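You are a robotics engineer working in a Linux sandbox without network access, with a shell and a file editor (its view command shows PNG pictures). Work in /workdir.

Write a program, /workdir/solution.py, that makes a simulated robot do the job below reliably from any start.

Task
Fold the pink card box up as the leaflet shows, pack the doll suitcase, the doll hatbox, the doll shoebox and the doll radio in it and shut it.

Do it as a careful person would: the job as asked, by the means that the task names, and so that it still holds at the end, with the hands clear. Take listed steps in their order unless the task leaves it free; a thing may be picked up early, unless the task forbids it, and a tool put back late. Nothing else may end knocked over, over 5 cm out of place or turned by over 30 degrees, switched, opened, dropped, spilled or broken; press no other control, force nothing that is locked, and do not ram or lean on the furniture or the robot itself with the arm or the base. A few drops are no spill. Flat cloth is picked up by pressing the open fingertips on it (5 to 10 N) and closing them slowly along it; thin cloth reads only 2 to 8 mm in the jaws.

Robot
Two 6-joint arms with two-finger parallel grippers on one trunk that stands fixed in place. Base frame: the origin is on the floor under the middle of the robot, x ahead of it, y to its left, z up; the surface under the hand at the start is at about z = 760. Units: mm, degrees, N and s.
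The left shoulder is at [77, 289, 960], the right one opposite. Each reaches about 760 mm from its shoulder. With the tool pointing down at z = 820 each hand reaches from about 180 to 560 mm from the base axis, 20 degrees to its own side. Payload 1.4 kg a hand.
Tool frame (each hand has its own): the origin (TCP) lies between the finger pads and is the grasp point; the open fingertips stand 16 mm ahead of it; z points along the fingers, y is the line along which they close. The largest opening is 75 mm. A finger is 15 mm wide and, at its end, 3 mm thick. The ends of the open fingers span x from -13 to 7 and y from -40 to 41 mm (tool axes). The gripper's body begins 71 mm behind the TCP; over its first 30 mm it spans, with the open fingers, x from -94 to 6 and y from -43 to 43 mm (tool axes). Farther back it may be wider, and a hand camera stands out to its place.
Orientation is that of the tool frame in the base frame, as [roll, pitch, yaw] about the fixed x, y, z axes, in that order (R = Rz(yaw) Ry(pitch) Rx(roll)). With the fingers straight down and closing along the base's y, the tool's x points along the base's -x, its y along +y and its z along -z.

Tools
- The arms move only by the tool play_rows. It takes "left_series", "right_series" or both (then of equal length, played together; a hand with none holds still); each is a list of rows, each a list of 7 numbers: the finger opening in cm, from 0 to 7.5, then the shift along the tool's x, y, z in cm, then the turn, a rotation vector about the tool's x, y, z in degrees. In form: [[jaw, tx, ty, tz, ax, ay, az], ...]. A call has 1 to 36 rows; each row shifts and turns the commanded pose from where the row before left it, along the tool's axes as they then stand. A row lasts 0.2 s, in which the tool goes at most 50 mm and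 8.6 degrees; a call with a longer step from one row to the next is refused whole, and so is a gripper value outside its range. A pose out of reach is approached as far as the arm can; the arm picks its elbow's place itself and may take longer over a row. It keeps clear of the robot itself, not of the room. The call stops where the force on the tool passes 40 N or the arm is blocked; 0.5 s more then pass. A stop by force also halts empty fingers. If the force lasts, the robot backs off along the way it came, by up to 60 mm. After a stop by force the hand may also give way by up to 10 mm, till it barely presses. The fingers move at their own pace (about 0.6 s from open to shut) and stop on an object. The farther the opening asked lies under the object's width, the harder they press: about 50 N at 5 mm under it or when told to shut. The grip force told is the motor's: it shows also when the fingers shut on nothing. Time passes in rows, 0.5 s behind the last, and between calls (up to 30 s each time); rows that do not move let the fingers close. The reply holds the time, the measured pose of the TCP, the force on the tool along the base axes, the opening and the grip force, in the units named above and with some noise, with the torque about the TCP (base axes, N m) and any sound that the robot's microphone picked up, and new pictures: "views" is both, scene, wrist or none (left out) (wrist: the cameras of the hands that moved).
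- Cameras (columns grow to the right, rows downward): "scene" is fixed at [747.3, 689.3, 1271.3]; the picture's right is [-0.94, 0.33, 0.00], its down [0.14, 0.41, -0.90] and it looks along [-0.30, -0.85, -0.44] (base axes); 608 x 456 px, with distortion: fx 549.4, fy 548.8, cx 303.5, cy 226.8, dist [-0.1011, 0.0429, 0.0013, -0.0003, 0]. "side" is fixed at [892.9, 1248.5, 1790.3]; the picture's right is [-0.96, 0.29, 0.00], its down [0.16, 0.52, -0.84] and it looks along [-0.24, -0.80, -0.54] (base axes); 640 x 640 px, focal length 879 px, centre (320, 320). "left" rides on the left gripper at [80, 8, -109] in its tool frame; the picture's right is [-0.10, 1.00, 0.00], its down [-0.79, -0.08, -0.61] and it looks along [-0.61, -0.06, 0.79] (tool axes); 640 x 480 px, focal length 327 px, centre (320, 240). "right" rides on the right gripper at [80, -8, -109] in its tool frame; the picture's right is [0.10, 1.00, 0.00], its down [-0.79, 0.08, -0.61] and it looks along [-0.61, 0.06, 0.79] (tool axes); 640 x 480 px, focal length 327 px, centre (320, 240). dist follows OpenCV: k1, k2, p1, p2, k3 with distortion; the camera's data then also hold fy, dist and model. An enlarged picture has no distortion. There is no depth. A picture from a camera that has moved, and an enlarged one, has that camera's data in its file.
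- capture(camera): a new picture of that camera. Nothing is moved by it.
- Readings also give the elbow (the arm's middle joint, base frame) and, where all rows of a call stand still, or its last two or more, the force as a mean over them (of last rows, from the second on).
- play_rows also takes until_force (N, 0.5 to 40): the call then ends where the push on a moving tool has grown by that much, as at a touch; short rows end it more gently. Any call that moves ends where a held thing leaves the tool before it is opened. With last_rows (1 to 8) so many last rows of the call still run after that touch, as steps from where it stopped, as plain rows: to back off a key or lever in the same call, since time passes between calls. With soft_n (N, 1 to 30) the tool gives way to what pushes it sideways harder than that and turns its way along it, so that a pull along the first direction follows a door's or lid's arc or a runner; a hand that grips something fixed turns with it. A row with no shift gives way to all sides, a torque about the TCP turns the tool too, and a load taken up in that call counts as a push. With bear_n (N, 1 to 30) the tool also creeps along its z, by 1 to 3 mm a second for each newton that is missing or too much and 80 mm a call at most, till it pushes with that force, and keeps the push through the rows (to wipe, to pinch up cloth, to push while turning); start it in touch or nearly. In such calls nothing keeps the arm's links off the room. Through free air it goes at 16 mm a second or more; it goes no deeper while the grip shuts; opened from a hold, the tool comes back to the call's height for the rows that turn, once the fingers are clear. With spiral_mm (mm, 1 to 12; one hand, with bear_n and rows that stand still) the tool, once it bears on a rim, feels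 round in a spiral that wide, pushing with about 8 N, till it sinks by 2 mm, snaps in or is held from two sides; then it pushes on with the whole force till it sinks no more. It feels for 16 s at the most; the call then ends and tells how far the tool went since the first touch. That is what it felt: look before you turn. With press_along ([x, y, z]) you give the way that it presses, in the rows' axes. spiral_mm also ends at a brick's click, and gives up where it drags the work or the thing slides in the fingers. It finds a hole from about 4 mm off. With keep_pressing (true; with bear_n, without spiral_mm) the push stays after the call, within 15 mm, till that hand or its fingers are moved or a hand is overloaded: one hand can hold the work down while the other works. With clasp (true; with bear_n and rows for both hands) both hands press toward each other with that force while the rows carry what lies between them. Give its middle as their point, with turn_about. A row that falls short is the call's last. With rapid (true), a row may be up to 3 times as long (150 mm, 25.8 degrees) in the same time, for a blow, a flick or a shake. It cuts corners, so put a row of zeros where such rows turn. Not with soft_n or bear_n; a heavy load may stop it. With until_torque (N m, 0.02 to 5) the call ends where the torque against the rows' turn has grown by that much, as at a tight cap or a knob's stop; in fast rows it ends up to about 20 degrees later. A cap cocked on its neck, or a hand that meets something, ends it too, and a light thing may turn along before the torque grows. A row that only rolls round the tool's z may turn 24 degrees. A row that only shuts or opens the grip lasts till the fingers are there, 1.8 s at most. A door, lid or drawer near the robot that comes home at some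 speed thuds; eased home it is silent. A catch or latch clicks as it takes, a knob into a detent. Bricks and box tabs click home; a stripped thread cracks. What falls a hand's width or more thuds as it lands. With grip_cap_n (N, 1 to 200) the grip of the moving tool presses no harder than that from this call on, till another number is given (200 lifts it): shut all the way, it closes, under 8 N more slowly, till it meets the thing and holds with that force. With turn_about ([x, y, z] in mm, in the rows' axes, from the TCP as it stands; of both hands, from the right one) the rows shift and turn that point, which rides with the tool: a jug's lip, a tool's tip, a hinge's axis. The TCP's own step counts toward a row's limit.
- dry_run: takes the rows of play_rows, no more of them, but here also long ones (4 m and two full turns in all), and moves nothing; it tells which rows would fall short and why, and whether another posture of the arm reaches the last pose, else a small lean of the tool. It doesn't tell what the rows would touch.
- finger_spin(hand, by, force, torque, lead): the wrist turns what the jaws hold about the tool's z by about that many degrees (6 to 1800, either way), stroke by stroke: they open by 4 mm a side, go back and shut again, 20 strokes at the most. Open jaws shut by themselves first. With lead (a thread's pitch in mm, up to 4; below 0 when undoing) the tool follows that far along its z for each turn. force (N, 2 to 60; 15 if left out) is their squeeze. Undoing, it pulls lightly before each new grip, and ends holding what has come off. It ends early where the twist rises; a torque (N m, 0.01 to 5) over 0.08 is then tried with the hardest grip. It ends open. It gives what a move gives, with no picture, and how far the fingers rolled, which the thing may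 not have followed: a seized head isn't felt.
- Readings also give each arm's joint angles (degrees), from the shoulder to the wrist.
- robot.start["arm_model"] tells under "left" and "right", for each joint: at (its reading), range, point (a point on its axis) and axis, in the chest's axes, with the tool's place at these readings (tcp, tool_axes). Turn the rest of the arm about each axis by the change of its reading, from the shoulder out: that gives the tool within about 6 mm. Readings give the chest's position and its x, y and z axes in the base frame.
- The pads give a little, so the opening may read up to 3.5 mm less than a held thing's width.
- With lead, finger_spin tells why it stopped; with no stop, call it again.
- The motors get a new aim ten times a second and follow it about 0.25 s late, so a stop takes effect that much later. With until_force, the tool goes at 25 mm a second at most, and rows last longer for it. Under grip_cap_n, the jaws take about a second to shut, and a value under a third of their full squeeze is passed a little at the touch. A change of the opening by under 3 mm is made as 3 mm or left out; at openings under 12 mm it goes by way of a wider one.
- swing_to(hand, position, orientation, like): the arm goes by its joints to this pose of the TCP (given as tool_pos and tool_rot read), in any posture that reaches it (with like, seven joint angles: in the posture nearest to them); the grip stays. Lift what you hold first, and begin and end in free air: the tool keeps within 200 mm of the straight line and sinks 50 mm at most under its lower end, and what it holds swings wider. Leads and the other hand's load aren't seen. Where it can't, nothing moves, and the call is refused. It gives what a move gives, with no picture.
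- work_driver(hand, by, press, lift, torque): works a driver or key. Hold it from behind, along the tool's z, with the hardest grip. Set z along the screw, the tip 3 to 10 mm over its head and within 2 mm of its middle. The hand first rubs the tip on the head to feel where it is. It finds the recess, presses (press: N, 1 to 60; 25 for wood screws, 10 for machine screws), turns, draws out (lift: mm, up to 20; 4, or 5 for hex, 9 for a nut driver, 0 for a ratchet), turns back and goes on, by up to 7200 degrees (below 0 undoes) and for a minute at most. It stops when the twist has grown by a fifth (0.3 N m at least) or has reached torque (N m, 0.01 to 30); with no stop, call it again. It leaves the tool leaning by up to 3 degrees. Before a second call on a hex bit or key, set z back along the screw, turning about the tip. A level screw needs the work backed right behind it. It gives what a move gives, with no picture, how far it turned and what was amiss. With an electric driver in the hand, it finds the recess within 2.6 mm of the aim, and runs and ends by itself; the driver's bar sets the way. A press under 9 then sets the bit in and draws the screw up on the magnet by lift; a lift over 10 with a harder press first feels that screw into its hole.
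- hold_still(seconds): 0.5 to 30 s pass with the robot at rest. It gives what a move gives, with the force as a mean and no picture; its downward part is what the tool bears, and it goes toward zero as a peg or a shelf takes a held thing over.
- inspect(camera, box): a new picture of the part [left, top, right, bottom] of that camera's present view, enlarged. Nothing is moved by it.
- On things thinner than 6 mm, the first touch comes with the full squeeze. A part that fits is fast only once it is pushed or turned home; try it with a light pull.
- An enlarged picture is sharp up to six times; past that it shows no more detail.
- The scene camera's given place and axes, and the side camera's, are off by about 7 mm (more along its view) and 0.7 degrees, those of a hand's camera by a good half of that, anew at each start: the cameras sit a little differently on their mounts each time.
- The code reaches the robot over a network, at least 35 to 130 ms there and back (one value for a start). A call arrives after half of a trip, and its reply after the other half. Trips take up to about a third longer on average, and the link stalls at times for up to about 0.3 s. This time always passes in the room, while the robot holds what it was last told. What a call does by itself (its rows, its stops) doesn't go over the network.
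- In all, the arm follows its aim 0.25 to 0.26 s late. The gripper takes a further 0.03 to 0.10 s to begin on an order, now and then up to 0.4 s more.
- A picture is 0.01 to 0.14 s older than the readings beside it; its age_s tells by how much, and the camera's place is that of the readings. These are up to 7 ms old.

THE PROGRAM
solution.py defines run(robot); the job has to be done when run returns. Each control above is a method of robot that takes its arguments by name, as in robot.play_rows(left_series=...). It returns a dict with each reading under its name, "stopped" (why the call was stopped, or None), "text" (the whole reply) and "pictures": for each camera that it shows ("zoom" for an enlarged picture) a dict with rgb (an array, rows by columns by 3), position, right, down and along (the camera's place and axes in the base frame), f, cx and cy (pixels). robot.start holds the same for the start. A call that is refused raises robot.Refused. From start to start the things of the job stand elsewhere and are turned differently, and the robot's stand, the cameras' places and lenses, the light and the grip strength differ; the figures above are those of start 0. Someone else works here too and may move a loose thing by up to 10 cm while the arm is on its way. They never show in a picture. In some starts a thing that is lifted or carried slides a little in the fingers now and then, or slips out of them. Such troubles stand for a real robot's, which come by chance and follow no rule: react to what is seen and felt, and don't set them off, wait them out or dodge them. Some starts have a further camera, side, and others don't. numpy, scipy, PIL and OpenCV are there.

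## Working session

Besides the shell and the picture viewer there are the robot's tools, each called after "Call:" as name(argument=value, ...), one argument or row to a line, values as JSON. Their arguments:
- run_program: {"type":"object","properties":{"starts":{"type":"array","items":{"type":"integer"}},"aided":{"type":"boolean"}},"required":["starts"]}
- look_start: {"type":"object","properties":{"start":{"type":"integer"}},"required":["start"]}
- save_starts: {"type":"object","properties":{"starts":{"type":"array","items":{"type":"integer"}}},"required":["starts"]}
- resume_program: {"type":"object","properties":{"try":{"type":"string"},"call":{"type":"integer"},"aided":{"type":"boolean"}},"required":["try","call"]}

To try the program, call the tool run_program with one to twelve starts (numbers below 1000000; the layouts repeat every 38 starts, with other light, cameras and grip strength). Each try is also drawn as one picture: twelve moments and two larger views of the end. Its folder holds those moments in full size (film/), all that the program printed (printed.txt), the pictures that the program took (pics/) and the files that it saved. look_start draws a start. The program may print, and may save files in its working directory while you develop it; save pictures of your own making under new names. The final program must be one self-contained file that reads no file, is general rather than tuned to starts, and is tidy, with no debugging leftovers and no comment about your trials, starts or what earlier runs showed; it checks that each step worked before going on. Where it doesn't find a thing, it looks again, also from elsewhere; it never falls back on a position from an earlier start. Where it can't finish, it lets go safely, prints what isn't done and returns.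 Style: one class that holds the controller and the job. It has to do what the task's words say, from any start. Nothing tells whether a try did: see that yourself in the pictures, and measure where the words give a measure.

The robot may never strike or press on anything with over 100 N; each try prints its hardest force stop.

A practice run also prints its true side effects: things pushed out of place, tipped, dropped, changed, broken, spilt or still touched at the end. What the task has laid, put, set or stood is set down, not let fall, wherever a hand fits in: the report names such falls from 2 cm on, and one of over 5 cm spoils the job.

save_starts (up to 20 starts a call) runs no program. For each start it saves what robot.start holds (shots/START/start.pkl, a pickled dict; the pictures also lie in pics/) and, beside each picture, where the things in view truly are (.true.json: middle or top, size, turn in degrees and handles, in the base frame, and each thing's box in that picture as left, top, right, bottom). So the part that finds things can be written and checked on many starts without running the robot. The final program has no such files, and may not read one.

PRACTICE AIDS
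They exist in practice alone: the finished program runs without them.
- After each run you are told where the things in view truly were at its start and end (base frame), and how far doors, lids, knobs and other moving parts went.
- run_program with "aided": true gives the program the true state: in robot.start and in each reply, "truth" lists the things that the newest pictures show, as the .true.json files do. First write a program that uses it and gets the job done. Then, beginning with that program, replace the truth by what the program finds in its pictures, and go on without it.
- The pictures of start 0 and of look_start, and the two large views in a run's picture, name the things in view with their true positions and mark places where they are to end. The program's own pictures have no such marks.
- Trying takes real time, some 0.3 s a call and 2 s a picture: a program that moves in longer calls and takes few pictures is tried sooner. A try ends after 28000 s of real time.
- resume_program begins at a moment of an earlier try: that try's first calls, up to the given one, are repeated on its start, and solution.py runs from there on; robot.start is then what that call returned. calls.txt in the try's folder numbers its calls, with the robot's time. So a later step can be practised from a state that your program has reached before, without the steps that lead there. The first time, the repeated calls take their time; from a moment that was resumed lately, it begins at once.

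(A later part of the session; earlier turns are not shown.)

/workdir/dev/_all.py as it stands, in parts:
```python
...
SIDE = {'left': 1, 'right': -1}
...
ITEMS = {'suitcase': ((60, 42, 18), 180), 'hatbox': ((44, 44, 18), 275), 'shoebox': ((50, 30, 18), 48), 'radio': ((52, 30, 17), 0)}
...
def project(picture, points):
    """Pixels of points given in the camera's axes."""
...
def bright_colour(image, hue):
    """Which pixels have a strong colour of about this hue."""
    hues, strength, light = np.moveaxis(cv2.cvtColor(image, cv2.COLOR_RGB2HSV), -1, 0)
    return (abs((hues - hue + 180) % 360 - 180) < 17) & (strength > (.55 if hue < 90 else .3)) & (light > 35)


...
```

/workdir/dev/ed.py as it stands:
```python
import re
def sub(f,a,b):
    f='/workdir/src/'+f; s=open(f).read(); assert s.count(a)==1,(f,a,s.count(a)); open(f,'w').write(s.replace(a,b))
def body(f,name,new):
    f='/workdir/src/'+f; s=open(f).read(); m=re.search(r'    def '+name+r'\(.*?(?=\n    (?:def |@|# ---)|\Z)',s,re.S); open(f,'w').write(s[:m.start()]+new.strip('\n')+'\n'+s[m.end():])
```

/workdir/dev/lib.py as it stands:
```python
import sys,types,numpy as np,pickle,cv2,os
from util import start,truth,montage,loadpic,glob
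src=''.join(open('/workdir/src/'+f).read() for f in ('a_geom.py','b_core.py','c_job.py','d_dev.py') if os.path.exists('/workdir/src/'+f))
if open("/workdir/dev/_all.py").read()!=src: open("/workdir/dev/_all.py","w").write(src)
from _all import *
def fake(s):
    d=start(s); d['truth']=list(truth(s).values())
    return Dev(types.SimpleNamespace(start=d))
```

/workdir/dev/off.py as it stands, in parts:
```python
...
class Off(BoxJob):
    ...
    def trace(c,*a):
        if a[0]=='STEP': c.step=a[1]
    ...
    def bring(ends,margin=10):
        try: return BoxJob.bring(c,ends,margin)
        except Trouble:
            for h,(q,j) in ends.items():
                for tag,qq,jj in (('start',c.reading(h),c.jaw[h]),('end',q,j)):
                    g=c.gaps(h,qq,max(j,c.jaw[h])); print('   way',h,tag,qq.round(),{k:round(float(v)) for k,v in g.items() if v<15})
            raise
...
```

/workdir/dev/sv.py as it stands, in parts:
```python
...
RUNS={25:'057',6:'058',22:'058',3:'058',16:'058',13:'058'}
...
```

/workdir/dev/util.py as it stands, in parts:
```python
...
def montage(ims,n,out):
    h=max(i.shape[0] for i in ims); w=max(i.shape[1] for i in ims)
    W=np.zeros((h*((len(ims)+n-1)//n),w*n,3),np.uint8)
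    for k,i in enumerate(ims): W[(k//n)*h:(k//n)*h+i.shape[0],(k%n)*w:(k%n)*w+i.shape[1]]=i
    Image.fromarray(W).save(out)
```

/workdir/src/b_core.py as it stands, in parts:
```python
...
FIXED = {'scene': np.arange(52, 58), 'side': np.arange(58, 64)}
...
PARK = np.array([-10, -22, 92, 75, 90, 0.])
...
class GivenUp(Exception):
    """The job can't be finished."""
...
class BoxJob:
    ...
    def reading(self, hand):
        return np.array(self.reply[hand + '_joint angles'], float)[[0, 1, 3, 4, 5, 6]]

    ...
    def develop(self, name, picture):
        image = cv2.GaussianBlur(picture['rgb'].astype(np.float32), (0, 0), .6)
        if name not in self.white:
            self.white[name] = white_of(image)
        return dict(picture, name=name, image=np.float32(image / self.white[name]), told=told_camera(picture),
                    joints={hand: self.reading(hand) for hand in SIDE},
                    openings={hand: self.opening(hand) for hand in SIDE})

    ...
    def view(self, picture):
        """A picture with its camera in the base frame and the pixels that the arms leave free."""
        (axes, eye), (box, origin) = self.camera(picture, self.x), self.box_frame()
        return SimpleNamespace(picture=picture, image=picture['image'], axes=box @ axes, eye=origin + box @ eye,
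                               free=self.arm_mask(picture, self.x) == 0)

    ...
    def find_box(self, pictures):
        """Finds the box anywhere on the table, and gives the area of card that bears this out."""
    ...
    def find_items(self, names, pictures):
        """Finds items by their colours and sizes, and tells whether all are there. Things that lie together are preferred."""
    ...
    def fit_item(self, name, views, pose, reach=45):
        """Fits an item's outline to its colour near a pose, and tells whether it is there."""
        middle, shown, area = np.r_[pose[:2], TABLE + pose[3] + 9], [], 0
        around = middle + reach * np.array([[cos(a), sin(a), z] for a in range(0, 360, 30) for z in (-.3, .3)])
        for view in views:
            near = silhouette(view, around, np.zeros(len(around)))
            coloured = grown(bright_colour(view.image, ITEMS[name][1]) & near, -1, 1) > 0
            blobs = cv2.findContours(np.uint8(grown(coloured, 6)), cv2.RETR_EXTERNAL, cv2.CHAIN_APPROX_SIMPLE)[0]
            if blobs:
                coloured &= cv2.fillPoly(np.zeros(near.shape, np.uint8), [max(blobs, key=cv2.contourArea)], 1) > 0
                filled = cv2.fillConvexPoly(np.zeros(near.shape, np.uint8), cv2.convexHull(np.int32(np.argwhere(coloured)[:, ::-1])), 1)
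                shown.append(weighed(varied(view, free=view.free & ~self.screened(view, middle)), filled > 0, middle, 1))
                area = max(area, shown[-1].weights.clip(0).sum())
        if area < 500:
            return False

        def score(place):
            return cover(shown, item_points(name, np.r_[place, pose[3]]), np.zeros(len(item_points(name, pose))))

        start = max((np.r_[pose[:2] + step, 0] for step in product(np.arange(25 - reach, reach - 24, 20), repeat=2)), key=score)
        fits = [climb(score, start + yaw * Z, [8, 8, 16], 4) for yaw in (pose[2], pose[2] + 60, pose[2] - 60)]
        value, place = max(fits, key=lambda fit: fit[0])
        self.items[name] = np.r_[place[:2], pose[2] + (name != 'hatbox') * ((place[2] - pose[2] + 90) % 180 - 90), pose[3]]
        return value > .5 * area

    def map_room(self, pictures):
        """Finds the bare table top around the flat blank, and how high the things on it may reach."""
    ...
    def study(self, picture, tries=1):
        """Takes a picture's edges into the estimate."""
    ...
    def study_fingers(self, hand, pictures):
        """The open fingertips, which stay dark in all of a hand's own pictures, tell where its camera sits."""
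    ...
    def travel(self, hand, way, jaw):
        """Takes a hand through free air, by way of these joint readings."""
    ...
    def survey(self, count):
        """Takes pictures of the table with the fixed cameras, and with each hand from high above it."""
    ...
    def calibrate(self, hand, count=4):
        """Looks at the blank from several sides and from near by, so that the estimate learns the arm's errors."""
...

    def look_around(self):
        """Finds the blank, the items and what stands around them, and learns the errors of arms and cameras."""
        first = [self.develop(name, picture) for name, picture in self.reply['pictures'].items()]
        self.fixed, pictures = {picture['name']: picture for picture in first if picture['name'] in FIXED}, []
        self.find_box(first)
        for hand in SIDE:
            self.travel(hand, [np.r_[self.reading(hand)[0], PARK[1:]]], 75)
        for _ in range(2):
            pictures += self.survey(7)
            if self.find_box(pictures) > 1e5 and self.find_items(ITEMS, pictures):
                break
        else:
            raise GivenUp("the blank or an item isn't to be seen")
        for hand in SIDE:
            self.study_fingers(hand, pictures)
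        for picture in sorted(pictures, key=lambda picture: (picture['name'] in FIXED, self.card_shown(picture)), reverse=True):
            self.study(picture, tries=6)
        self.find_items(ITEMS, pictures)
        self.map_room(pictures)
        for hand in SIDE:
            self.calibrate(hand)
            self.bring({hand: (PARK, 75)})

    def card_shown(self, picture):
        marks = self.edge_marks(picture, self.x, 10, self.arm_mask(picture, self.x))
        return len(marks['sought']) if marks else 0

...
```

Call:
run_program(
  starts=[25,34,3,0,9,33],
  aided=true,
)

```text
start 25: the program ran to its end; ended at 189 s after 75 calls; force stops 0; side effects: none; picture: runs/063_start25/film.png
truly, at the start (base frame, mm): pink card box middle [397.0, -119.0, 761.0], turned -125.0 degrees; doll suitcase middle [655.0, 205.0, 773.0], turned 163.0 degrees; pink card box inside top [399.0, -120.0, 763.0], turned -125.0 degrees; doll hatbox middle [569.0, 235.0, 773.0], turned 159.0 degrees; doll shoebox middle [624.0, 125.0, 773.0], turned 152.0 degrees; doll radio middle [539.0, 158.0, 772.0], turned 165.0 degrees; pink card box inner wall middle [275.0, -32.0, 761.0], turned to 0.0 degrees (shut 90.0, open 0.0); pink card box wall top middle [297.0, -48.0, 761.0], turned to -0.0 degrees (shut 90.0, open 0.0); pink card box front wall middle [319.0, -64.0, 761.0], turned to -0.0 degrees (shut 90.0, open 0.0); pink card box right front ear middle [248.0, -161.0, 761.0], turned to -0.0 degrees (shut 90.0, open 0.0); pink card box right side middle [328.0, -217.0, 761.0], turned to 0.0 degrees (shut 90.0, open 0.0); pink card box left front ear middle [387.0, 36.0, 761.0], turned to -0.0 degrees (shut 90.0, open 0.0); pink card box left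 side middle [467.0, -20.0, 761.0], turned to 0.0 degrees (shut 90.0, open 0.0); pink card box back wall middle [476.0, -174.0, 761.0], turned to -0.0 degrees (shut 90.0, open 0.0); pink card box right back ear middle [406.0, -272.0, 761.0], turned to 0.0 degrees (shut 90.0, open 0.0); small white tray middle [597.0, 180.0, 765.0], turned 159.0 degrees
truly, at the end (base frame, mm): pink card box middle [397.0, -119.0, 761.0], turned -125.0 degrees; doll suitcase middle [655.0, 205.0, 773.0], turned 163.0 degrees; pink card box inside top [399.0, -120.0, 763.0], turned -125.0 degrees; doll hatbox middle [569.0, 235.0, 773.0], turned 159.0 degrees; doll shoebox middle [624.0, 125.0, 773.0], turned 152.0 degrees; doll radio middle [539.0, 158.0, 772.0], turned 165.0 degrees; red dress doll right arm middle [353.0, -433.0, 876.0], turned to 45.5 degrees (shut 0.0, open 170.0); red dress doll right leg middle [345.0, -404.0, 858.0], turned to 66.0 degrees (shut 0.0, open 90.0); red dress doll head middle [359.0, -458.0, 870.0], turned to 0.3 degrees (shut 0.0, open 50.0); red dress doll middle [355.0, -438.0, 858.0], turned -141.0 degrees; red dress doll left arm middle [339.0, -444.0, 849.0], turned to 44.2 degrees (shut 0.0, open 170.0); toy swing middle [353.0, -424.0, 865.0], turned -125.0 degrees; red dress doll left leg middle [349.0, -403.0, 837.0], turned to 25.0 degrees (shut 0.0, open 90.0); swing seat middle [351.0, -413.0, 829.0], turned to 5.1 degrees (shut 0.0, open 45.0); pink card box right side middle [328.0, -217.0, 761.0], turned to 0.0 degrees (shut 90.0, open 0.0); pink card box right back ear middle [406.0, -272.0, 761.0], turned to 0.0 degrees (shut 90.0, open 0.0)
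truly, parts that move: pink card box inner wall turns from 90 (shut) to 0 (open) degrees: 0 at the start, 0 to 0 on the way, 0 at the end; pink card box wall top turns from 90 (shut) to 0 (open) degrees: -0 at the start, -0 to -0 on the way, -0 at the end; pink card box front wall turns from 90 (shut) to 0 (open) degrees: -0 at the start, -0 to -0 on the way, -0 at the end; pink card box right front ear turns from 90 (shut) to 0 (open) degrees: -0 at the start, -0 to -0 on the way, -0 at the end; pink card box right side turns from 90 (shut) to 0 (open) degrees: 0 at the start, 0 to 0 on the way, 0 at the end; pink card box left front ear turns from 90 (shut) to 0 (open) degrees: -0 at the start, -0 to -0 on the way, -0 at the end; pink card box left side turns from 90 (shut) to 0 (open) degrees: 0 at the start, 0 to 0 on the way, 0 at the end; pink card box back wall turns from 90 (shut) to 0 (open) degrees: -0 at the start, -0 to -0 on the way, -0 at the end
the blank or an item isn't to be seen
not done: everything
t=189 real 225 cpu 19

start 34: the program ran to its end; ended at 195 s after 75 calls; force stops 0; side effects: none; picture: runs/063_start34/film.png
truly, at the start (base frame, mm): pink card box middle [370.0, -38.0, 761.0], turned -139.0 degrees; doll suitcase middle [594.0, 218.0, 773.0], turned -151.0 degrees; pink card box inside top [371.0, -39.0, 763.0], turned -139.0 degrees; doll hatbox middle [512.0, 175.0, 773.0], turned -155.0 degrees; doll shoebox middle [631.0, 140.0, 773.0], turned -162.0 degrees; doll radio middle [547.0, 101.0, 772.0], turned -149.0 degrees; pink card box right side middle [279.0, -118.0, 761.0], turned to 0.0 degrees (shut 90.0, open 0.0); pink card box right back ear middle [342.0, -189.0, 761.0], turned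 to 0.0 degrees (shut 90.0, open 0.0); pink card box right front ear middle [215.0, -44.0, 761.0], turned to -0.0 degrees (shut 90.0, open 0.0); pink card box left front ear middle [396.0, 115.0, 761.0], turned to -0.0 degrees (shut 90.0, open 0.0); pink card box back wall middle [433.0, -110.0, 761.0], turned to -0.0 degrees (shut 90.0, open 0.0); pink card box front wall middle [306.0, 34.0, 761.0], turned to -0.0 degrees (shut 90.0, open 0.0); pink card box inner wall middle [270.0, 75.0, 761.0], turned to -0.0 degrees (shut 90.0, open 0.0); pink card box wall top middle [288.0, 55.0, 761.0], turned to -0.0 degrees (shut 90.0, open 0.0); pink card box right lid wing middle [412.0, -253.0, 761.0], turned to 0.0 degrees (shut 90.0, open 0.0); pink card box lid middle [493.0, -178.0, 761.0], turned to -0.0 degrees (shut 90.0, open 0.0)
truly, at the end (base frame, mm): pink card box middle [370.0, -38.0, 761.0], turned -139.0 degrees; doll suitcase middle [594.0, 218.0, 773.0], turned -151.0 degrees; pink card box inside top [371.0, -39.0, 763.0], turned -139.0 degrees; doll hatbox middle [512.0, 175.0, 773.0], turned -155.0 degrees; doll shoebox middle [631.0, 140.0, 773.0], turned -162.0 degrees; doll radio middle [547.0, 101.0, 772.0], turned -149.0 degrees; red dress doll right arm middle [353.0, -433.0, 876.0], turned to 45.5 degrees (shut 0.0, open 170.0); red dress doll right leg middle [345.0, -404.0, 858.0], turned to 66.0 degrees (shut 0.0, open 90.0); red dress doll head middle [359.0, -458.0, 870.0], turned to 0.3 degrees (shut 0.0, open 50.0); red dress doll middle [355.0, -438.0, 858.0], turned -141.0 degrees; red dress doll left arm middle [339.0, -444.0, 849.0], turned to 44.2 degrees (shut 0.0, open 170.0); toy swing middle [353.0, -424.0, 865.0], turned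 -125.0 degrees; red dress doll left leg middle [349.0, -403.0, 837.0], turned to 25.0 degrees (shut 0.0, open 90.0); swing seat middle [351.0, -413.0, 829.0], turned to 5.1 degrees (shut 0.0, open 45.0); pink card box right lid wing middle [412.0, -253.0, 761.0], turned to 0.0 degrees (shut 90.0, open 0.0); pink card box right back ear middle [342.0, -189.0, 761.0], turned to 0.0 degrees (shut 90.0, open 0.0)
truly, parts that move: pink card box right side turns from 90 (shut) to 0 (open) degrees: 0 at the start, 0 to 0 on the way, 0 at the end; pink card box right back ear turns from 90 (shut) to 0 (open) degrees: 0 at the start, 0 to 0 on the way, 0 at the end; pink card box right front ear turns from 90 (shut) to 0 (open) degrees: -0 at the start, -0 to -0 on the way, -0 at the end; pink card box left front ear turns from 90 (shut) to 0 (open) degrees: -0 at the start, -0 to -0 on the way, -0 at the end; pink card box back wall turns from 90 (shut) to 0 (open) degrees: -0 at the start, -0 to -0 on the way, -0 at the end; pink card box front wall turns from 90 (shut) to 0 (open) degrees: -0 at the start, -0 to -0 on the way, -0 at the end; pink card box inner wall turns from 90 (shut) to 0 (open) degrees: -0 at the start, -0 to -0 on the way, -0 at the end; pink card box wall top turns from 90 (shut) to 0 (open) degrees: -0 at the start, -0 to -0 on the way, -0 at the end
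the blank or an item isn't to be seen
not done: everything
t=194 real 222 cpu 19

start 3: the program ran to its end; ended at 175 s after 75 calls; force stops 0; side effects: none; picture: runs/063_start3/film.png
truly, at the start (base frame, mm): pink card box middle [504.0, -202.0, 761.0], turned -94.0 degrees; doll suitcase middle [458.0, 75.0, 773.0], turned 60.0 degrees; pink card box inside top [506.0, -202.0, 763.0], turned -94.0 degrees; doll hatbox middle [506.0, 153.0, 773.0], turned 56.0 degrees; doll shoebox middle [387.0, 123.0, 773.0], turned 49.0 degrees; doll radio middle [438.0, 199.0, 772.0], turned 62.0 degrees; pink card box wall top middle [381.0, -193.0, 761.0], turned to -0.0 degrees (shut 90.0, open 0.0); pink card box inner wall middle [355.0, -191.0, 761.0], turned to 0.0 degrees (shut 90.0, open 0.0); pink card box front wall middle [409.0, -195.0, 761.0], turned to -0.0 degrees (shut 90.0, open 0.0); pink card box right front ear middle [398.0, -315.0, 761.0], turned to -0.0 degrees (shut 90.0, open 0.0); pink card box left front ear middle [416.0, -74.0, 761.0], turned to -0.0 degrees (shut 90.0, open 0.0); pink card box right side middle [495.0, -322.0, 761.0], turned to 0.0 degrees (shut 90.0, open 0.0); small white tray middle [447.0, 138.0, 765.0], turned 56.0 degrees; pink card box left side middle [513.0, -82.0, 761.0], turned to 0.0 degrees (shut 90.0, open 0.0); pink card box back wall middle [600.0, -209.0, 761.0], turned to -0.0 degrees (shut 90.0, open 0.0); pink card box right back ear middle [590.0, -329.0, 761.0], turned to 0.0 degrees (shut 90.0, open 0.0)
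truly, at the end (base frame, mm): pink card box middle [504.0, -202.0, 761.0], turned -94.0 degrees; doll suitcase middle [458.0, 75.0, 773.0], turned 60.0 degrees; pink card box inside top [506.0, -202.0, 763.0], turned -94.0 degrees; doll hatbox middle [506.0, 153.0, 773.0], turned 56.0 degrees; doll shoebox middle [387.0, 123.0, 773.0], turned 49.0 degrees; doll radio middle [438.0, 199.0, 772.0], turned 62.0 degrees; pink card box right front ear middle [398.0, -315.0, 761.0], turned to -0.0 degrees (shut 90.0, open 0.0); pink card box inner wall middle [355.0, -191.0, 761.0], turned to 0.0 degrees (shut 90.0, open 0.0); pink card box wall top middle [381.0, -193.0, 761.0], turned to -0.0 degrees (shut 90.0, open 0.0); pink card box front wall middle [409.0, -195.0, 761.0], turned to -0.0 degrees (shut 90.0, open 0.0); pink card box right side middle [495.0, -322.0, 761.0], turned to 0.0 degrees (shut 90.0, open 0.0); small white tray middle [447.0, 138.0, 765.0], turned 56.0 degrees
truly, parts that move: pink card box wall top turns from 90 (shut) to 0 (open) degrees: -0 at the start, -0 to -0 on the way, -0 at the end; pink card box inner wall turns from 90 (shut) to 0 (open) degrees: 0 at the start, 0 to 0 on the way, 0 at the end; pink card box front wall turns from 90 (shut) to 0 (open) degrees: -0 at the start, -0 to -0 on the way, -0 at the end; pink card box right front ear turns from 90 (shut) to 0 (open) degrees: -0 at the start, -0 to -0 on the way, -0 at the end; pink card box left front ear turns from 90 (shut) to 0 (open) degrees: -0 at the start, -0 to -0 on the way, -0 at the end; pink card box right side turns from 90 (shut) to 0 (open) degrees: 0 at the start, 0 to 0 on the way, 0 at the end; pink card box left side turns from 90 (shut) to 0 (open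) degrees: 0 at the start, 0 to 0 on the way, 0 at the end; pink card box back wall turns from 90 (shut) to 0 (open) degrees: -0 at the start, -0 to -0 on the way, -0 at the end
the blank or an item isn't to be seen
not done: everything
t=175 real 202 cpu 18

start 0: the program ran to its end; ended at 190 s after 77 calls; force stops 0; side effects: none; picture: runs/063_start0/film.png
truly, at the start (base frame, mm): pink card box middle [411.0, -192.0, 762.0], turned -137.0 degrees; doll suitcase middle [576.0, 14.0, 773.0], turned 33.0 degrees; pink card box inside top [412.0, -194.0, 763.0], turned -137.0 degrees; doll hatbox middle [655.0, 62.0, 773.0], turned 29.0 degrees; doll shoebox middle [535.0, 89.0, 773.0], turned 22.0 degrees; doll radio middle [615.0, 134.0, 772.0], turned 35.0 degrees; pink card box right side middle [323.0, -275.0, 762.0], turned to 0.0 degrees (shut 90.0, open 0.0); pink card box right front ear middle [256.0, -203.0, 762.0], turned to 0.0 degrees (shut 90.0, open 0.0); pink card box front wall middle [345.0, -122.0, 761.0], turned to -0.0 degrees (shut 90.0, open 0.0); pink card box wall top middle [327.0, -102.0, 761.0], turned to 0.0 degrees (shut 90.0, open 0.0); pink card box inner wall middle [308.0, -83.0, 761.0], turned to 0.0 degrees (shut 90.0, open 0.0); pink card box right back ear middle [388.0, -344.0, 762.0], turned to 0.0 degrees (shut 90.0, open 0.0); pink card box back wall middle [476.0, -262.0, 761.0], turned to -0.0 degrees (shut 90.0, open 0.0); pink card box left front ear middle [432.0, -39.0, 761.0], turned to -0.0 degrees (shut 90.0, open 0.0); pink card box left side middle [499.0, -110.0, 761.0], turned to 0.0 degrees (shut 90.0, open 0.0); pink card box right lid wing middle [459.0, -406.0, 761.0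], turned to 0.0 degrees (shut 90.0, open 0.0)
truly, at the end (base frame, mm): pink card box middle [411.0, -192.0, 762.0], turned -137.0 degrees; doll suitcase middle [576.0, 14.0, 773.0], turned 33.0 degrees; pink card box inside top [412.0, -194.0, 763.0], turned -137.0 degrees; doll hatbox middle [655.0, 62.0, 773.0], turned 29.0 degrees; doll shoebox middle [535.0, 89.0, 773.0], turned 22.0 degrees; doll radio middle [615.0, 134.0, 772.0], turned 35.0 degrees; red dress doll right leg middle [345.0, -545.0, 858.0], turned to 66.0 degrees (shut 0.0, open 90.0); red dress doll left leg middle [349.0, -544.0, 837.0], turned to 25.0 degrees (shut 0.0, open 90.0); red dress doll middle [355.0, -579.0, 858.0], turned -141.0 degrees; toy swing middle [353.0, -565.0, 865.0], turned -125.0 degrees; red dress doll head middle [359.0, -599.0, 870.0], turned to 0.3 degrees (shut 0.0, open 50.0); swing seat middle [351.0, -554.0, 829.0], turned to 5.1 degrees (shut 0.0, open 45.0); pink card box right side middle [323.0, -275.0, 762.0], turned to 0.0 degrees (shut 90.0, open 0.0); pink card box right back ear middle [388.0, -344.0, 762.0], turned to 0.0 degrees (shut 90.0, open 0.0); pink card box right front ear middle [256.0, -203.0, 762.0], turned to 0.0 degrees (shut 90.0, open 0.0); pink card box right lid wing middle [459.0, -406.0, 761.0], turned to 0.0 degrees (shut 90.0, open 0.0)
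truly, parts that move: pink card box right side turns from 90 (shut) to 0 (open) degrees: 0 at the start, 0 to 0 on the way, 0 at the end; pink card box right front ear turns from 90 (shut) to 0 (open) degrees: 0 at the start, 0 to 0 on the way, 0 at the end; pink card box front wall turns from 90 (shut) to 0 (open) degrees: -0 at the start, -0 to -0 on the way, -0 at the end; pink card box wall top turns from 90 (shut) to 0 (open) degrees: 0 at the start, 0 to 0 on the way, 0 at the end; pink card box inner wall turns from 90 (shut) to 0 (open) degrees: 0 at the start, 0 to 0 on the way, 0 at the end; pink card box right back ear turns from 90 (shut) to 0 (open) degrees: 0 at the start, 0 to 0 on the way, 0 at the end; pink card box back wall turns from 90 (shut) to 0 (open) degrees: -0 at the start, -0 to -0 on the way, -0 at the end; pink card box left front ear turns from 90 (shut) to 0 (open) degrees: -0 at the start, -0 to -0 on the way, -0 at the end
the blank or an item isn't to be seen
not done: everything
t=190 real 216 cpu 18

start 9: the program ran to its end; ended at 182 s after 75 calls; force stops 0; side effects: none; picture: runs/063_start9/film.png
truly, at the start (base frame, mm): pink card box middle [283.0, -105.0, 761.0], turned -130.0 degrees; doll suitcase middle [558.0, 211.0, 773.0], turned -136.0 degrees; pink card box inside top [284.0, -106.0, 763.0], turned -130.0 degrees; doll hatbox middle [491.0, 149.0, 773.0], turned -140.0 degrees; doll shoebox middle [614.0, 145.0, 773.0], turned -147.0 degrees; doll radio middle [543.0, 86.0, 772.0], turned -134.0 degrees; pink card box back wall middle [356.0, -166.0, 761.0], turned to -0.0 degrees (shut 90.0, open 0.0); pink card box left side middle [361.0, -12.0, 761.0], turned to 0.0 degrees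 (shut 90.0, open 0.0); pink card box left back ear middle [433.0, -73.0, 761.0], turned to 0.0 degrees (shut 90.0, open 0.0); pink card box front wall middle [210.0, -43.0, 761.0], turned to -0.0 degrees (shut 90.0, open 0.0); pink card box wall top middle [189.0, -25.0, 761.0], turned to -0.0 degrees (shut 90.0, open 0.0); pink card box right side middle [205.0, -197.0, 761.0], turned to 0.0 degrees (shut 90.0, open 0.0); pink card box left front ear middle [286.0, 50.0, 761.0], turned to -0.0 degrees (shut 90.0, open 0.0); pink card box right back ear middle [278.0, -258.0, 761.0], turned to 0.0 degrees (shut 90.0, open 0.0); pink card box lid middle [426.0, -224.0, 761.0], turned to -0.0 degrees (shut 90.0, open 0.0); pink card box inner wall middle [168.0, -8.0, 761.0], turned to -0.0 degrees (shut 90.0, open 0.0)
truly, at the end (base frame, mm): pink card box middle [283.0, -105.0, 761.0], turned -130.0 degrees; doll suitcase middle [558.0, 211.0, 773.0], turned -136.0 degrees; pink card box inside top [284.0, -106.0, 763.0], turned -130.0 degrees; doll hatbox middle [491.0, 149.0, 773.0], turned -140.0 degrees; doll shoebox middle [614.0, 145.0, 773.0], turned -147.0 degrees; doll radio middle [543.0, 86.0, 772.0], turned -134.0 degrees; red dress doll right leg middle [310.0, -439.0, 858.0], turned to 66.0 degrees (shut 0.0, open 90.0); red dress doll head middle [323.0, -493.0, 870.0], turned to 0.3 degrees (shut 0.0, open 50.0); red dress doll middle [320.0, -473.0, 858.0], turned -141.0 degrees; red dress doll left leg middle [314.0, -438.0, 837.0], turned to 25.0 degrees (shut 0.0, open 90.0); toy swing middle [318.0, -459.0, 865.0], turned -125.0 degrees; swing seat middle [315.0, -448.0, 829.0], turned to 5.1 degrees (shut 0.0, open 45.0); pink card box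 right lid wing middle [357.0, -311.0, 761.0], turned to 0.0 degrees (shut 90.0, open 0.0); pink card box right back ear middle [278.0, -258.0, 761.0], turned to 0.0 degrees (shut 90.0, open 0.0); pink card box right side middle [205.0, -197.0, 761.0], turned to 0.0 degrees (shut 90.0, open 0.0); pink card box lid middle [426.0, -224.0, 761.0], turned to -0.0 degrees (shut 90.0, open 0.0)
truly, parts that move: pink card box back wall turns from 90 (shut) to 0 (open) degrees: -0 at the start, -0 to -0 on the way, -0 at the end; pink card box left side turns from 90 (shut) to 0 (open) degrees: 0 at the start, 0 to 0 on the way, 0 at the end; pink card box left back ear turns from 90 (shut) to 0 (open) degrees: 0 at the start, 0 to 0 on the way, 0 at the end; pink card box front wall turns from 90 (shut) to 0 (open) degrees: -0 at the start, -0 to -0 on the way, -0 at the end; pink card box wall top turns from 90 (shut) to 0 (open) degrees: -0 at the start, -0 to -0 on the way, -0 at the end; pink card box right side turns from 90 (shut) to 0 (open) degrees: 0 at the start, 0 to 0 on the way, 0 at the end; pink card box left front ear turns from 90 (shut) to 0 (open) degrees: -0 at the start, -0 to -0 on the way, -0 at the end; pink card box right back ear turns from 90 (shut) to 0 (open) degrees: 0 at the start, 0 to 0 on the way, 0 at the end
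the blank or an item isn't to be seen
not done: everything
t=182 real 211 cpu 17

start 33: the program ran to its end; ended at 178 s after 75 calls; force stops 0; side effects: none; picture: runs/063_start33/film.png
truly, at the start (base frame, mm): pink card box middle [340.0, -101.0, 761.0], turned -162.0 degrees; doll suitcase middle [494.0, 196.0, 773.0], turned -100.0 degrees; pink card box inside top [341.0, -102.0, 763.0], turned -162.0 degrees; doll hatbox middle [475.0, 107.0, 773.0], turned -104.0 degrees; doll shoebox middle [577.0, 175.0, 773.0], turned -111.0 degrees; doll radio middle [554.0, 86.0, 772.0], turned -98.0 degrees; pink card box right side middle [226.0, -138.0, 761.0], turned to 0.0 degrees (shut 90.0, open 0.0); pink card box back wall middle [370.0, -192.0, 761.0], turned to -0.0 degrees (shut 90.0, open 0.0); pink card box front wall middle [311.0, -10.0, 761.0], turned to -0.0 degrees (shut 90.0, open 0.0); pink card box wall top middle [303.0, 16.0, 761.0], turned to -0.0 degrees (shut 90.0, open 0.0); pink card box right back ear middle [255.0, -228.0, 761.0], turned to 0.0 degrees (shut 90.0, open 0.0); pink card box right front ear middle [196.0, -45.0, 761.0], turned to -0.0 degrees (shut 90.0, open 0.0); pink card box left side middle [455.0, -64.0, 761.0], turned to 0.0 degrees (shut 90.0, open 0.0); pink card box inner wall middle [294.0, 42.0, 761.0], turned to 0.0 degrees (shut 90.0, open 0.0); pink card box left back ear middle [484.0, -155.0, 761.0], turned to 0.0 degrees (shut 90.0, open 0.0); pink card box left front ear middle [425.0, 29.0, 761.0], turned to -0.0 degrees (shut 90.0, open 0.0)
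truly, at the end (base frame, mm): pink card box middle [340.0, -101.0, 761.0], turned -162.0 degrees; doll suitcase middle [494.0, 196.0, 773.0], turned -100.0 degrees; pink card box inside top [341.0, -102.0, 763.0], turned -162.0 degrees; doll hatbox middle [475.0, 107.0, 773.0], turned -104.0 degrees; doll shoebox middle [577.0, 175.0, 773.0], turned -111.0 degrees; doll radio middle [554.0, 86.0, 772.0], turned -98.0 degrees; red dress doll right leg middle [274.0, -474.0, 858.0], turned to 66.0 degrees (shut 0.0, open 90.0); red dress doll head middle [288.0, -529.0, 870.0], turned to 0.3 degrees (shut 0.0, open 50.0); red dress doll left leg middle [278.0, -474.0, 837.0], turned to 25.0 degrees (shut 0.0, open 90.0); toy swing middle [282.0, -495.0, 865.0], turned -125.0 degrees; red dress doll left arm middle [269.0, -514.0, 849.0], turned to 44.2 degrees (shut 0.0, open 170.0); swing seat middle [280.0, -483.0, 829.0], turned to 5.1 degrees (shut 0.0, open 45.0); pink card box right lid wing middle [294.0, -315.0, 761.0], turned to 0.0 degrees (shut 90.0, open 0.0); pink card box right back ear middle [255.0, -228.0, 761.0], turned to 0.0 degrees (shut 90.0, open 0.0); pink card box lid middle [397.0, -278.0, 761.0], turned to 0.0 degrees (shut 90.0, open 0.0); pink card box lid flap middle [424.0, -360.0, 761.0], turned to 0.0 degrees (shut 90.0, open 0.0)
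truly, parts that move: pink card box right side turns from 90 (shut) to 0 (open) degrees: 0 at the start, 0 to 0 on the way, 0 at the end; pink card box back wall turns from 90 (shut) to 0 (open) degrees: -0 at the start, -0 to -0 on the way, -0 at the end; pink card box front wall turns from 90 (shut) to 0 (open) degrees: -0 at the start, -0 to -0 on the way, -0 at the end; pink card box wall top turns from 90 (shut) to 0 (open) degrees: -0 at the start, -0 to -0 on the way, -0 at the end; pink card box right back ear turns from 90 (shut) to 0 (open) degrees: 0 at the start, 0 to 0 on the way, 0 at the end; pink card box right front ear turns from 90 (shut) to 0 (open) degrees: -0 at the start, -0 to -0 on the way, -0 at the end; pink card box left side turns from 90 (shut) to 0 (open) degrees: 0 at the start, 0 to 0 on the way, 0 at the end; pink card box inner wall turns from 90 (shut) to 0 (open) degrees: 0 at the start, 0 to 0 on the way, 0 at the end
the blank or an item isn't to be seen
not done: everything
t=178 real 209 cpu 18
```

```bash
cd /workdir/dev; python lg.py 063
```

```text
(no output)
```

```bash
cd /workdir/dev; ls ../runs/063_start25 ../runs/063_start25/pics | head -30; head -5 ../runs/063_start25/calls.txt | cut -c1-200; cat sv.py; cat util.py | head -40
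```

```text
../runs/063_start25:
calls.txt
film
film.png
pics
printed.txt
solution.py

../runs/063_start25/pics:
000_left.json
000_left.png
000_right.json
000_right.png
000_scene.json
000_scene.png
000_side.json
000_side.png
007_right.json
007_right.png
009_right.json
009_right.png
011_right.json
011_right.png
014_right.json
014_right.png
018_right.json
018_right.png
021_right.json
021_right.png
023_right.json
1 3.5 s play_rows
2 6.3 s play_rows
3 8.1 s play_rows
4 15.1 s play_rows
5 15.2 s capture
from lib import *
import time
RUNS={25:'057',6:'058',22:'058',3:'058',16:'058',13:'058'}
def survey(s):
    d=pickle.load(open(f'/workdir/runs/{RUNS[s]}_start{s}/survey.pkl','rb'))
    c=fake(s); c.x=d['x'].copy(); c.white=d['white']; c.tr=d['tr']
    def fat(p):
        p=dict(p); p['rgb']=cv2.imdecode(p['rgb'],1); p['image']=cv2.GaussianBlur(p['rgb'].astype(np.float32),(0,0),.6)/c.white[p['name']]; return p
    return c,[fat(p) for p in d['first']],[fat(p) for p in d['pics']]
import json,glob,pickle,numpy as np,cv2
from PIL import Image
def truth(s):
    T={}
    for f in glob.glob(f'/workdir/shots/{s}/pics/*.true.json'):
        for t in json.load(open(f))['things']: T[t['name']]=t
    return T
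def start(s): return pickle.load(open(f'/workdir/shots/{s}/start.pkl','rb'))
def Rz(a):
    a=np.radians(a); return np.array([[np.cos(a),-np.sin(a),0],[np.sin(a),np.cos(a),0],[0,0,1]])
def proj(p,P):
    R=np.array([p['right'],p['down'],p['along']],float)
    q=(np.asarray(P,float)-np.array(p['position']))@R.T
    x=q[...,0]/q[...,2]; y=q[...,1]/q[...,2]
    if 'dist' in p:
        k1,k2,p1,p2,k3=p['dist']; r2=x*x+y*y; g=1+k1*r2+k2*r2*r2+k3*r2**3
        x,y=x*g+2*p1*x*y+p2*(r2+2*x*x), y*g+p1*(r2+2*y*y)+2*p2*x*y
    u=np.stack([p['f']*x+p['cx'],p.get('fy',p['f'])*y+p['cy']],-1)
    u[q[...,2]<=0]=-1e4
    return u
def rect(p,c,yaw,x0,x1,y0,y1,sc,z=763):
    X,Y=np.meshgrid(np.arange(x0,x1,1/sc),np.arange(y1,y0,-1/sc))
    P=np.stack([X,Y,0*X],-1)@Rz(yaw).T+np.array([c[0],c[1],z])
    u=proj(p,P).astype(np.float32)
    return cv2.remap(p['rgb'],u[...,0],u[...,1],cv2.INTER_CUBIC)
def loadpic(path):
    p=json.load(open(path[:-4]+'.json')); p['rgb']=np.array(Image.open(path).convert('RGB')); return p
def montage(ims,n,out):
    h=max(i.shape[0] for i in ims); w=max(i.shape[1] for i in ims)
    W=np.zeros((h*((len(ims)+n-1)//n),w*n,3),np.uint8)
    for k,i in enumerate(ims): W[(k//n)*h:(k//n)*h+i.shape[0],(k%n)*w:(k%n)*w+i.shape[1]]=i
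    Image.fromarray(W).save(out)
```

```bash
cd /workdir/dev; python - <<'E'
from ed import *
body('b_core.py','look_around','''
    def look_around(self):
        """Finds the blank, the items and what stands around them, and learns the errors of arms and cameras."""
        first = [self.develop(name, picture) for name, picture in self.reply['pictures'].items()]
        self.fixed = {picture['name']: picture for picture in first if picture['name'] in FIXED}
        self.find_box(first)
        for hand in SIDE:
            self.travel(hand, [np.r_[self.reading(hand)[0], PARK[1:]]], 75)
        for count in (7, 9):
            pictures = self.survey(count)
            if self.find_box(pictures) < 1e5:
                continue
            for hand in SIDE:
                self.study_fingers(hand, pictures)
            for picture in sorted(pictures, key=lambda picture: (picture['name'] in FIXED, self.card_shown(picture)), reverse=True):
                self.study(picture, tries=6)
            if self.find_items(ITEMS, pictures):
                break
        else:
            raise GivenUp("the blank or an item isn't to be seen")
        self.map_room(pictures)
        for hand in SIDE:
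            self.calibrate(hand)
            self.bring({hand: (PARK, 75)})
''')
sub('b_core.py',"        return value > .5 * area","        self.trace(name, len(shown), round(value), round(area))\n        return value > .5 * area")
E
cat > t65.py <<'E'
from sv import *
for s in RUNS:
    c,first,pics=survey(s); c.quiet=False; c.record=False
    c.survey=lambda n:pics; c.travel=c.bring=c.calibrate=lambda *a:None
    t=time.time(); print(s,len(pics),[p['name'][0] for p in pics], round(c.find_box(pics)))
    try: c.look_around()
    except GivenUp as e: print(e)
    print({n:(c.items[n][:2]-c.tr['doll '+n]['centre'][:2]) for n in c.items},round(time.time()-t))
E
python t65.py
```

```text
25 16 ['r', 'r', 'r', 'r', 'r', 'r', 'r', 'l', 'l', 'l', 'l', 'l', 'l', 'l', 's', 's'] 1249179
      suitcase 12 20573 3686
      hatbox 12 8991 2242
      shoebox 14 8131 1961
      radio 15 -2998 1992
      suitcase 12 20565 3720
      hatbox 12 9012 2250
      shoebox 14 8040 1973
      radio 15 -2958 1996
the blank or an item isn't to be seen
{'suitcase': array([ 0., -4.]), 'hatbox': array([-3., -1.]), 'shoebox': array([ 3.5, -1. ]), 'radio': array([ 1., -2.])} 25
6 16 ['r', 'r', 'r', 'r', 'r', 'r', 'r', 'l', 'l', 'l', 'l', 'l', 'l', 'l', 's', 's'] 1231356
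      suitcase 14 40783 7469
      hatbox 14 23680 3329
      shoebox 10 7043 2616
      radio 9 3549 2286
{'suitcase': array([ 9., -1.]), 'hatbox': array([ 7., -4.]), 'shoebox': array([ 9., -4.]), 'radio': array([ 6. , -1.5])} 15
22 16 ['r', 'r', 'r', 'r', 'r', 'r', 'r', 'l', 'l', 'l', 'l', 'l', 'l', 'l', 's', 's'] 1282914
      suitcase 12 19614 3767
      hatbox 13 8798 2230
      shoebox 10 753 2705
      radio 10 -3222 1666
      suitcase 12 20066 3791
      hatbox 13 9328 2249
      shoebox 10 1275 2711
      radio 10 -2725 1683
the blank or an item isn't to be seen
{'suitcase': array([-2.5,  7. ]), 'hatbox': array([-4. ,  4.5]), 'shoebox': array([-7.,  2.]), 'radio': array([-3.5,  4. ])} 24
3 16 ['r', 'r', 'r', 'r', 'r', 'r', 'r', 'l', 'l', 'l', 'l', 'l', 'l', 'l', 's', 's'] 1195093
      suitcase 12 23593 5999
      hatbox 10 12164 3394
      shoebox 8 11994 3531
      radio 8 5330 4207
{'suitcase': array([-4., -3.]), 'hatbox': array([ 2., -5.]), 'shoebox': array([ 0.5, -3. ]), 'radio': array([ 3., -4.])} 15
16 16 ['r', 'r', 'r', 'r', 'r', 'r', 'r', 'l', 'l', 'l', 'l', 'l', 'l', 'l', 's', 's'] 1275947
      suitcase 7 7654 3895
      hatbox 9 8602 4464
      shoebox 8 3985 2990
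      radio 10 932 2639
      suitcase 7 10082 3868
      hatbox 9 10128 4467
      shoebox 8 5435 2972
      radio 10 1824 2628
{'suitcase': array([ 16., -12.]), 'hatbox': array([13.5, -8. ]), 'shoebox': array([ 13., -12.]), 'radio': array([12., -9.])} 24
13 16 ['r', 'r', 'r', 'r', 'r', 'r', 'r', 'l', 'l', 'l', 'l', 'l', 'l', 'l', 's', 's'] 1075807
      suitcase 13 24555 5234
      hatbox 12 16104 3780
      shoebox 14 14859 2738
      radio 13 2982 2327
{'suitcase': array([ 6., -1.]), 'hatbox': array([9., 2.]), 'shoebox': array([9., 2.]), 'radio': array([8., 0.])} 15
```

```bash
cd /workdir/dev; cat > t66.py <<'E'
from sv import *
ims=[]; keep={}
for s in RUNS:
    c,first,pics=survey(s); c.record=False; c.trace=lambda *a:None
    c.survey=lambda n:pics; c.travel=c.bring=c.calibrate=c.map_room=lambda *a:None
    f=c.find_items; c.find_items=lambda *a:f(*a) or True
    c.look_around(); keep[s]=(c.x,c.P,c.items)
    n=0
    for p in pics:
        v=c.view(p); mid=np.r_[np.mean([c.items[k][:2] for k in ('radio','shoebox')],0),775]; q=(mid-v.eye)@v.axes; u=project(p,q); r=int(85*p['f']/q[2])
        if q[2]<50 or (u<r/2).any() or u[0]>600 or u[1]>400 or n==5: continue
        im=np.uint8(v.image.clip(0,255)); m=im.copy(); m[bright_colour(v.image,0)]=(0,255,0); m[bright_colour(v.image,48)]=(0,0,255)
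        ims.append(np.vstack([cv2.resize(cv2.getRectSubPix(a,(2*r,int(1.5*r)),tuple(map(float,u))),(200,150),interpolation=cv2.INTER_CUBIC) for a in (im,m)])); n+=1
pickle.dump(keep,open('/tmp/sv6.pkl','wb'))
montage(ims,8,'/workdir/m1.png')
E
python t66.py
```

```text
(no output)
```

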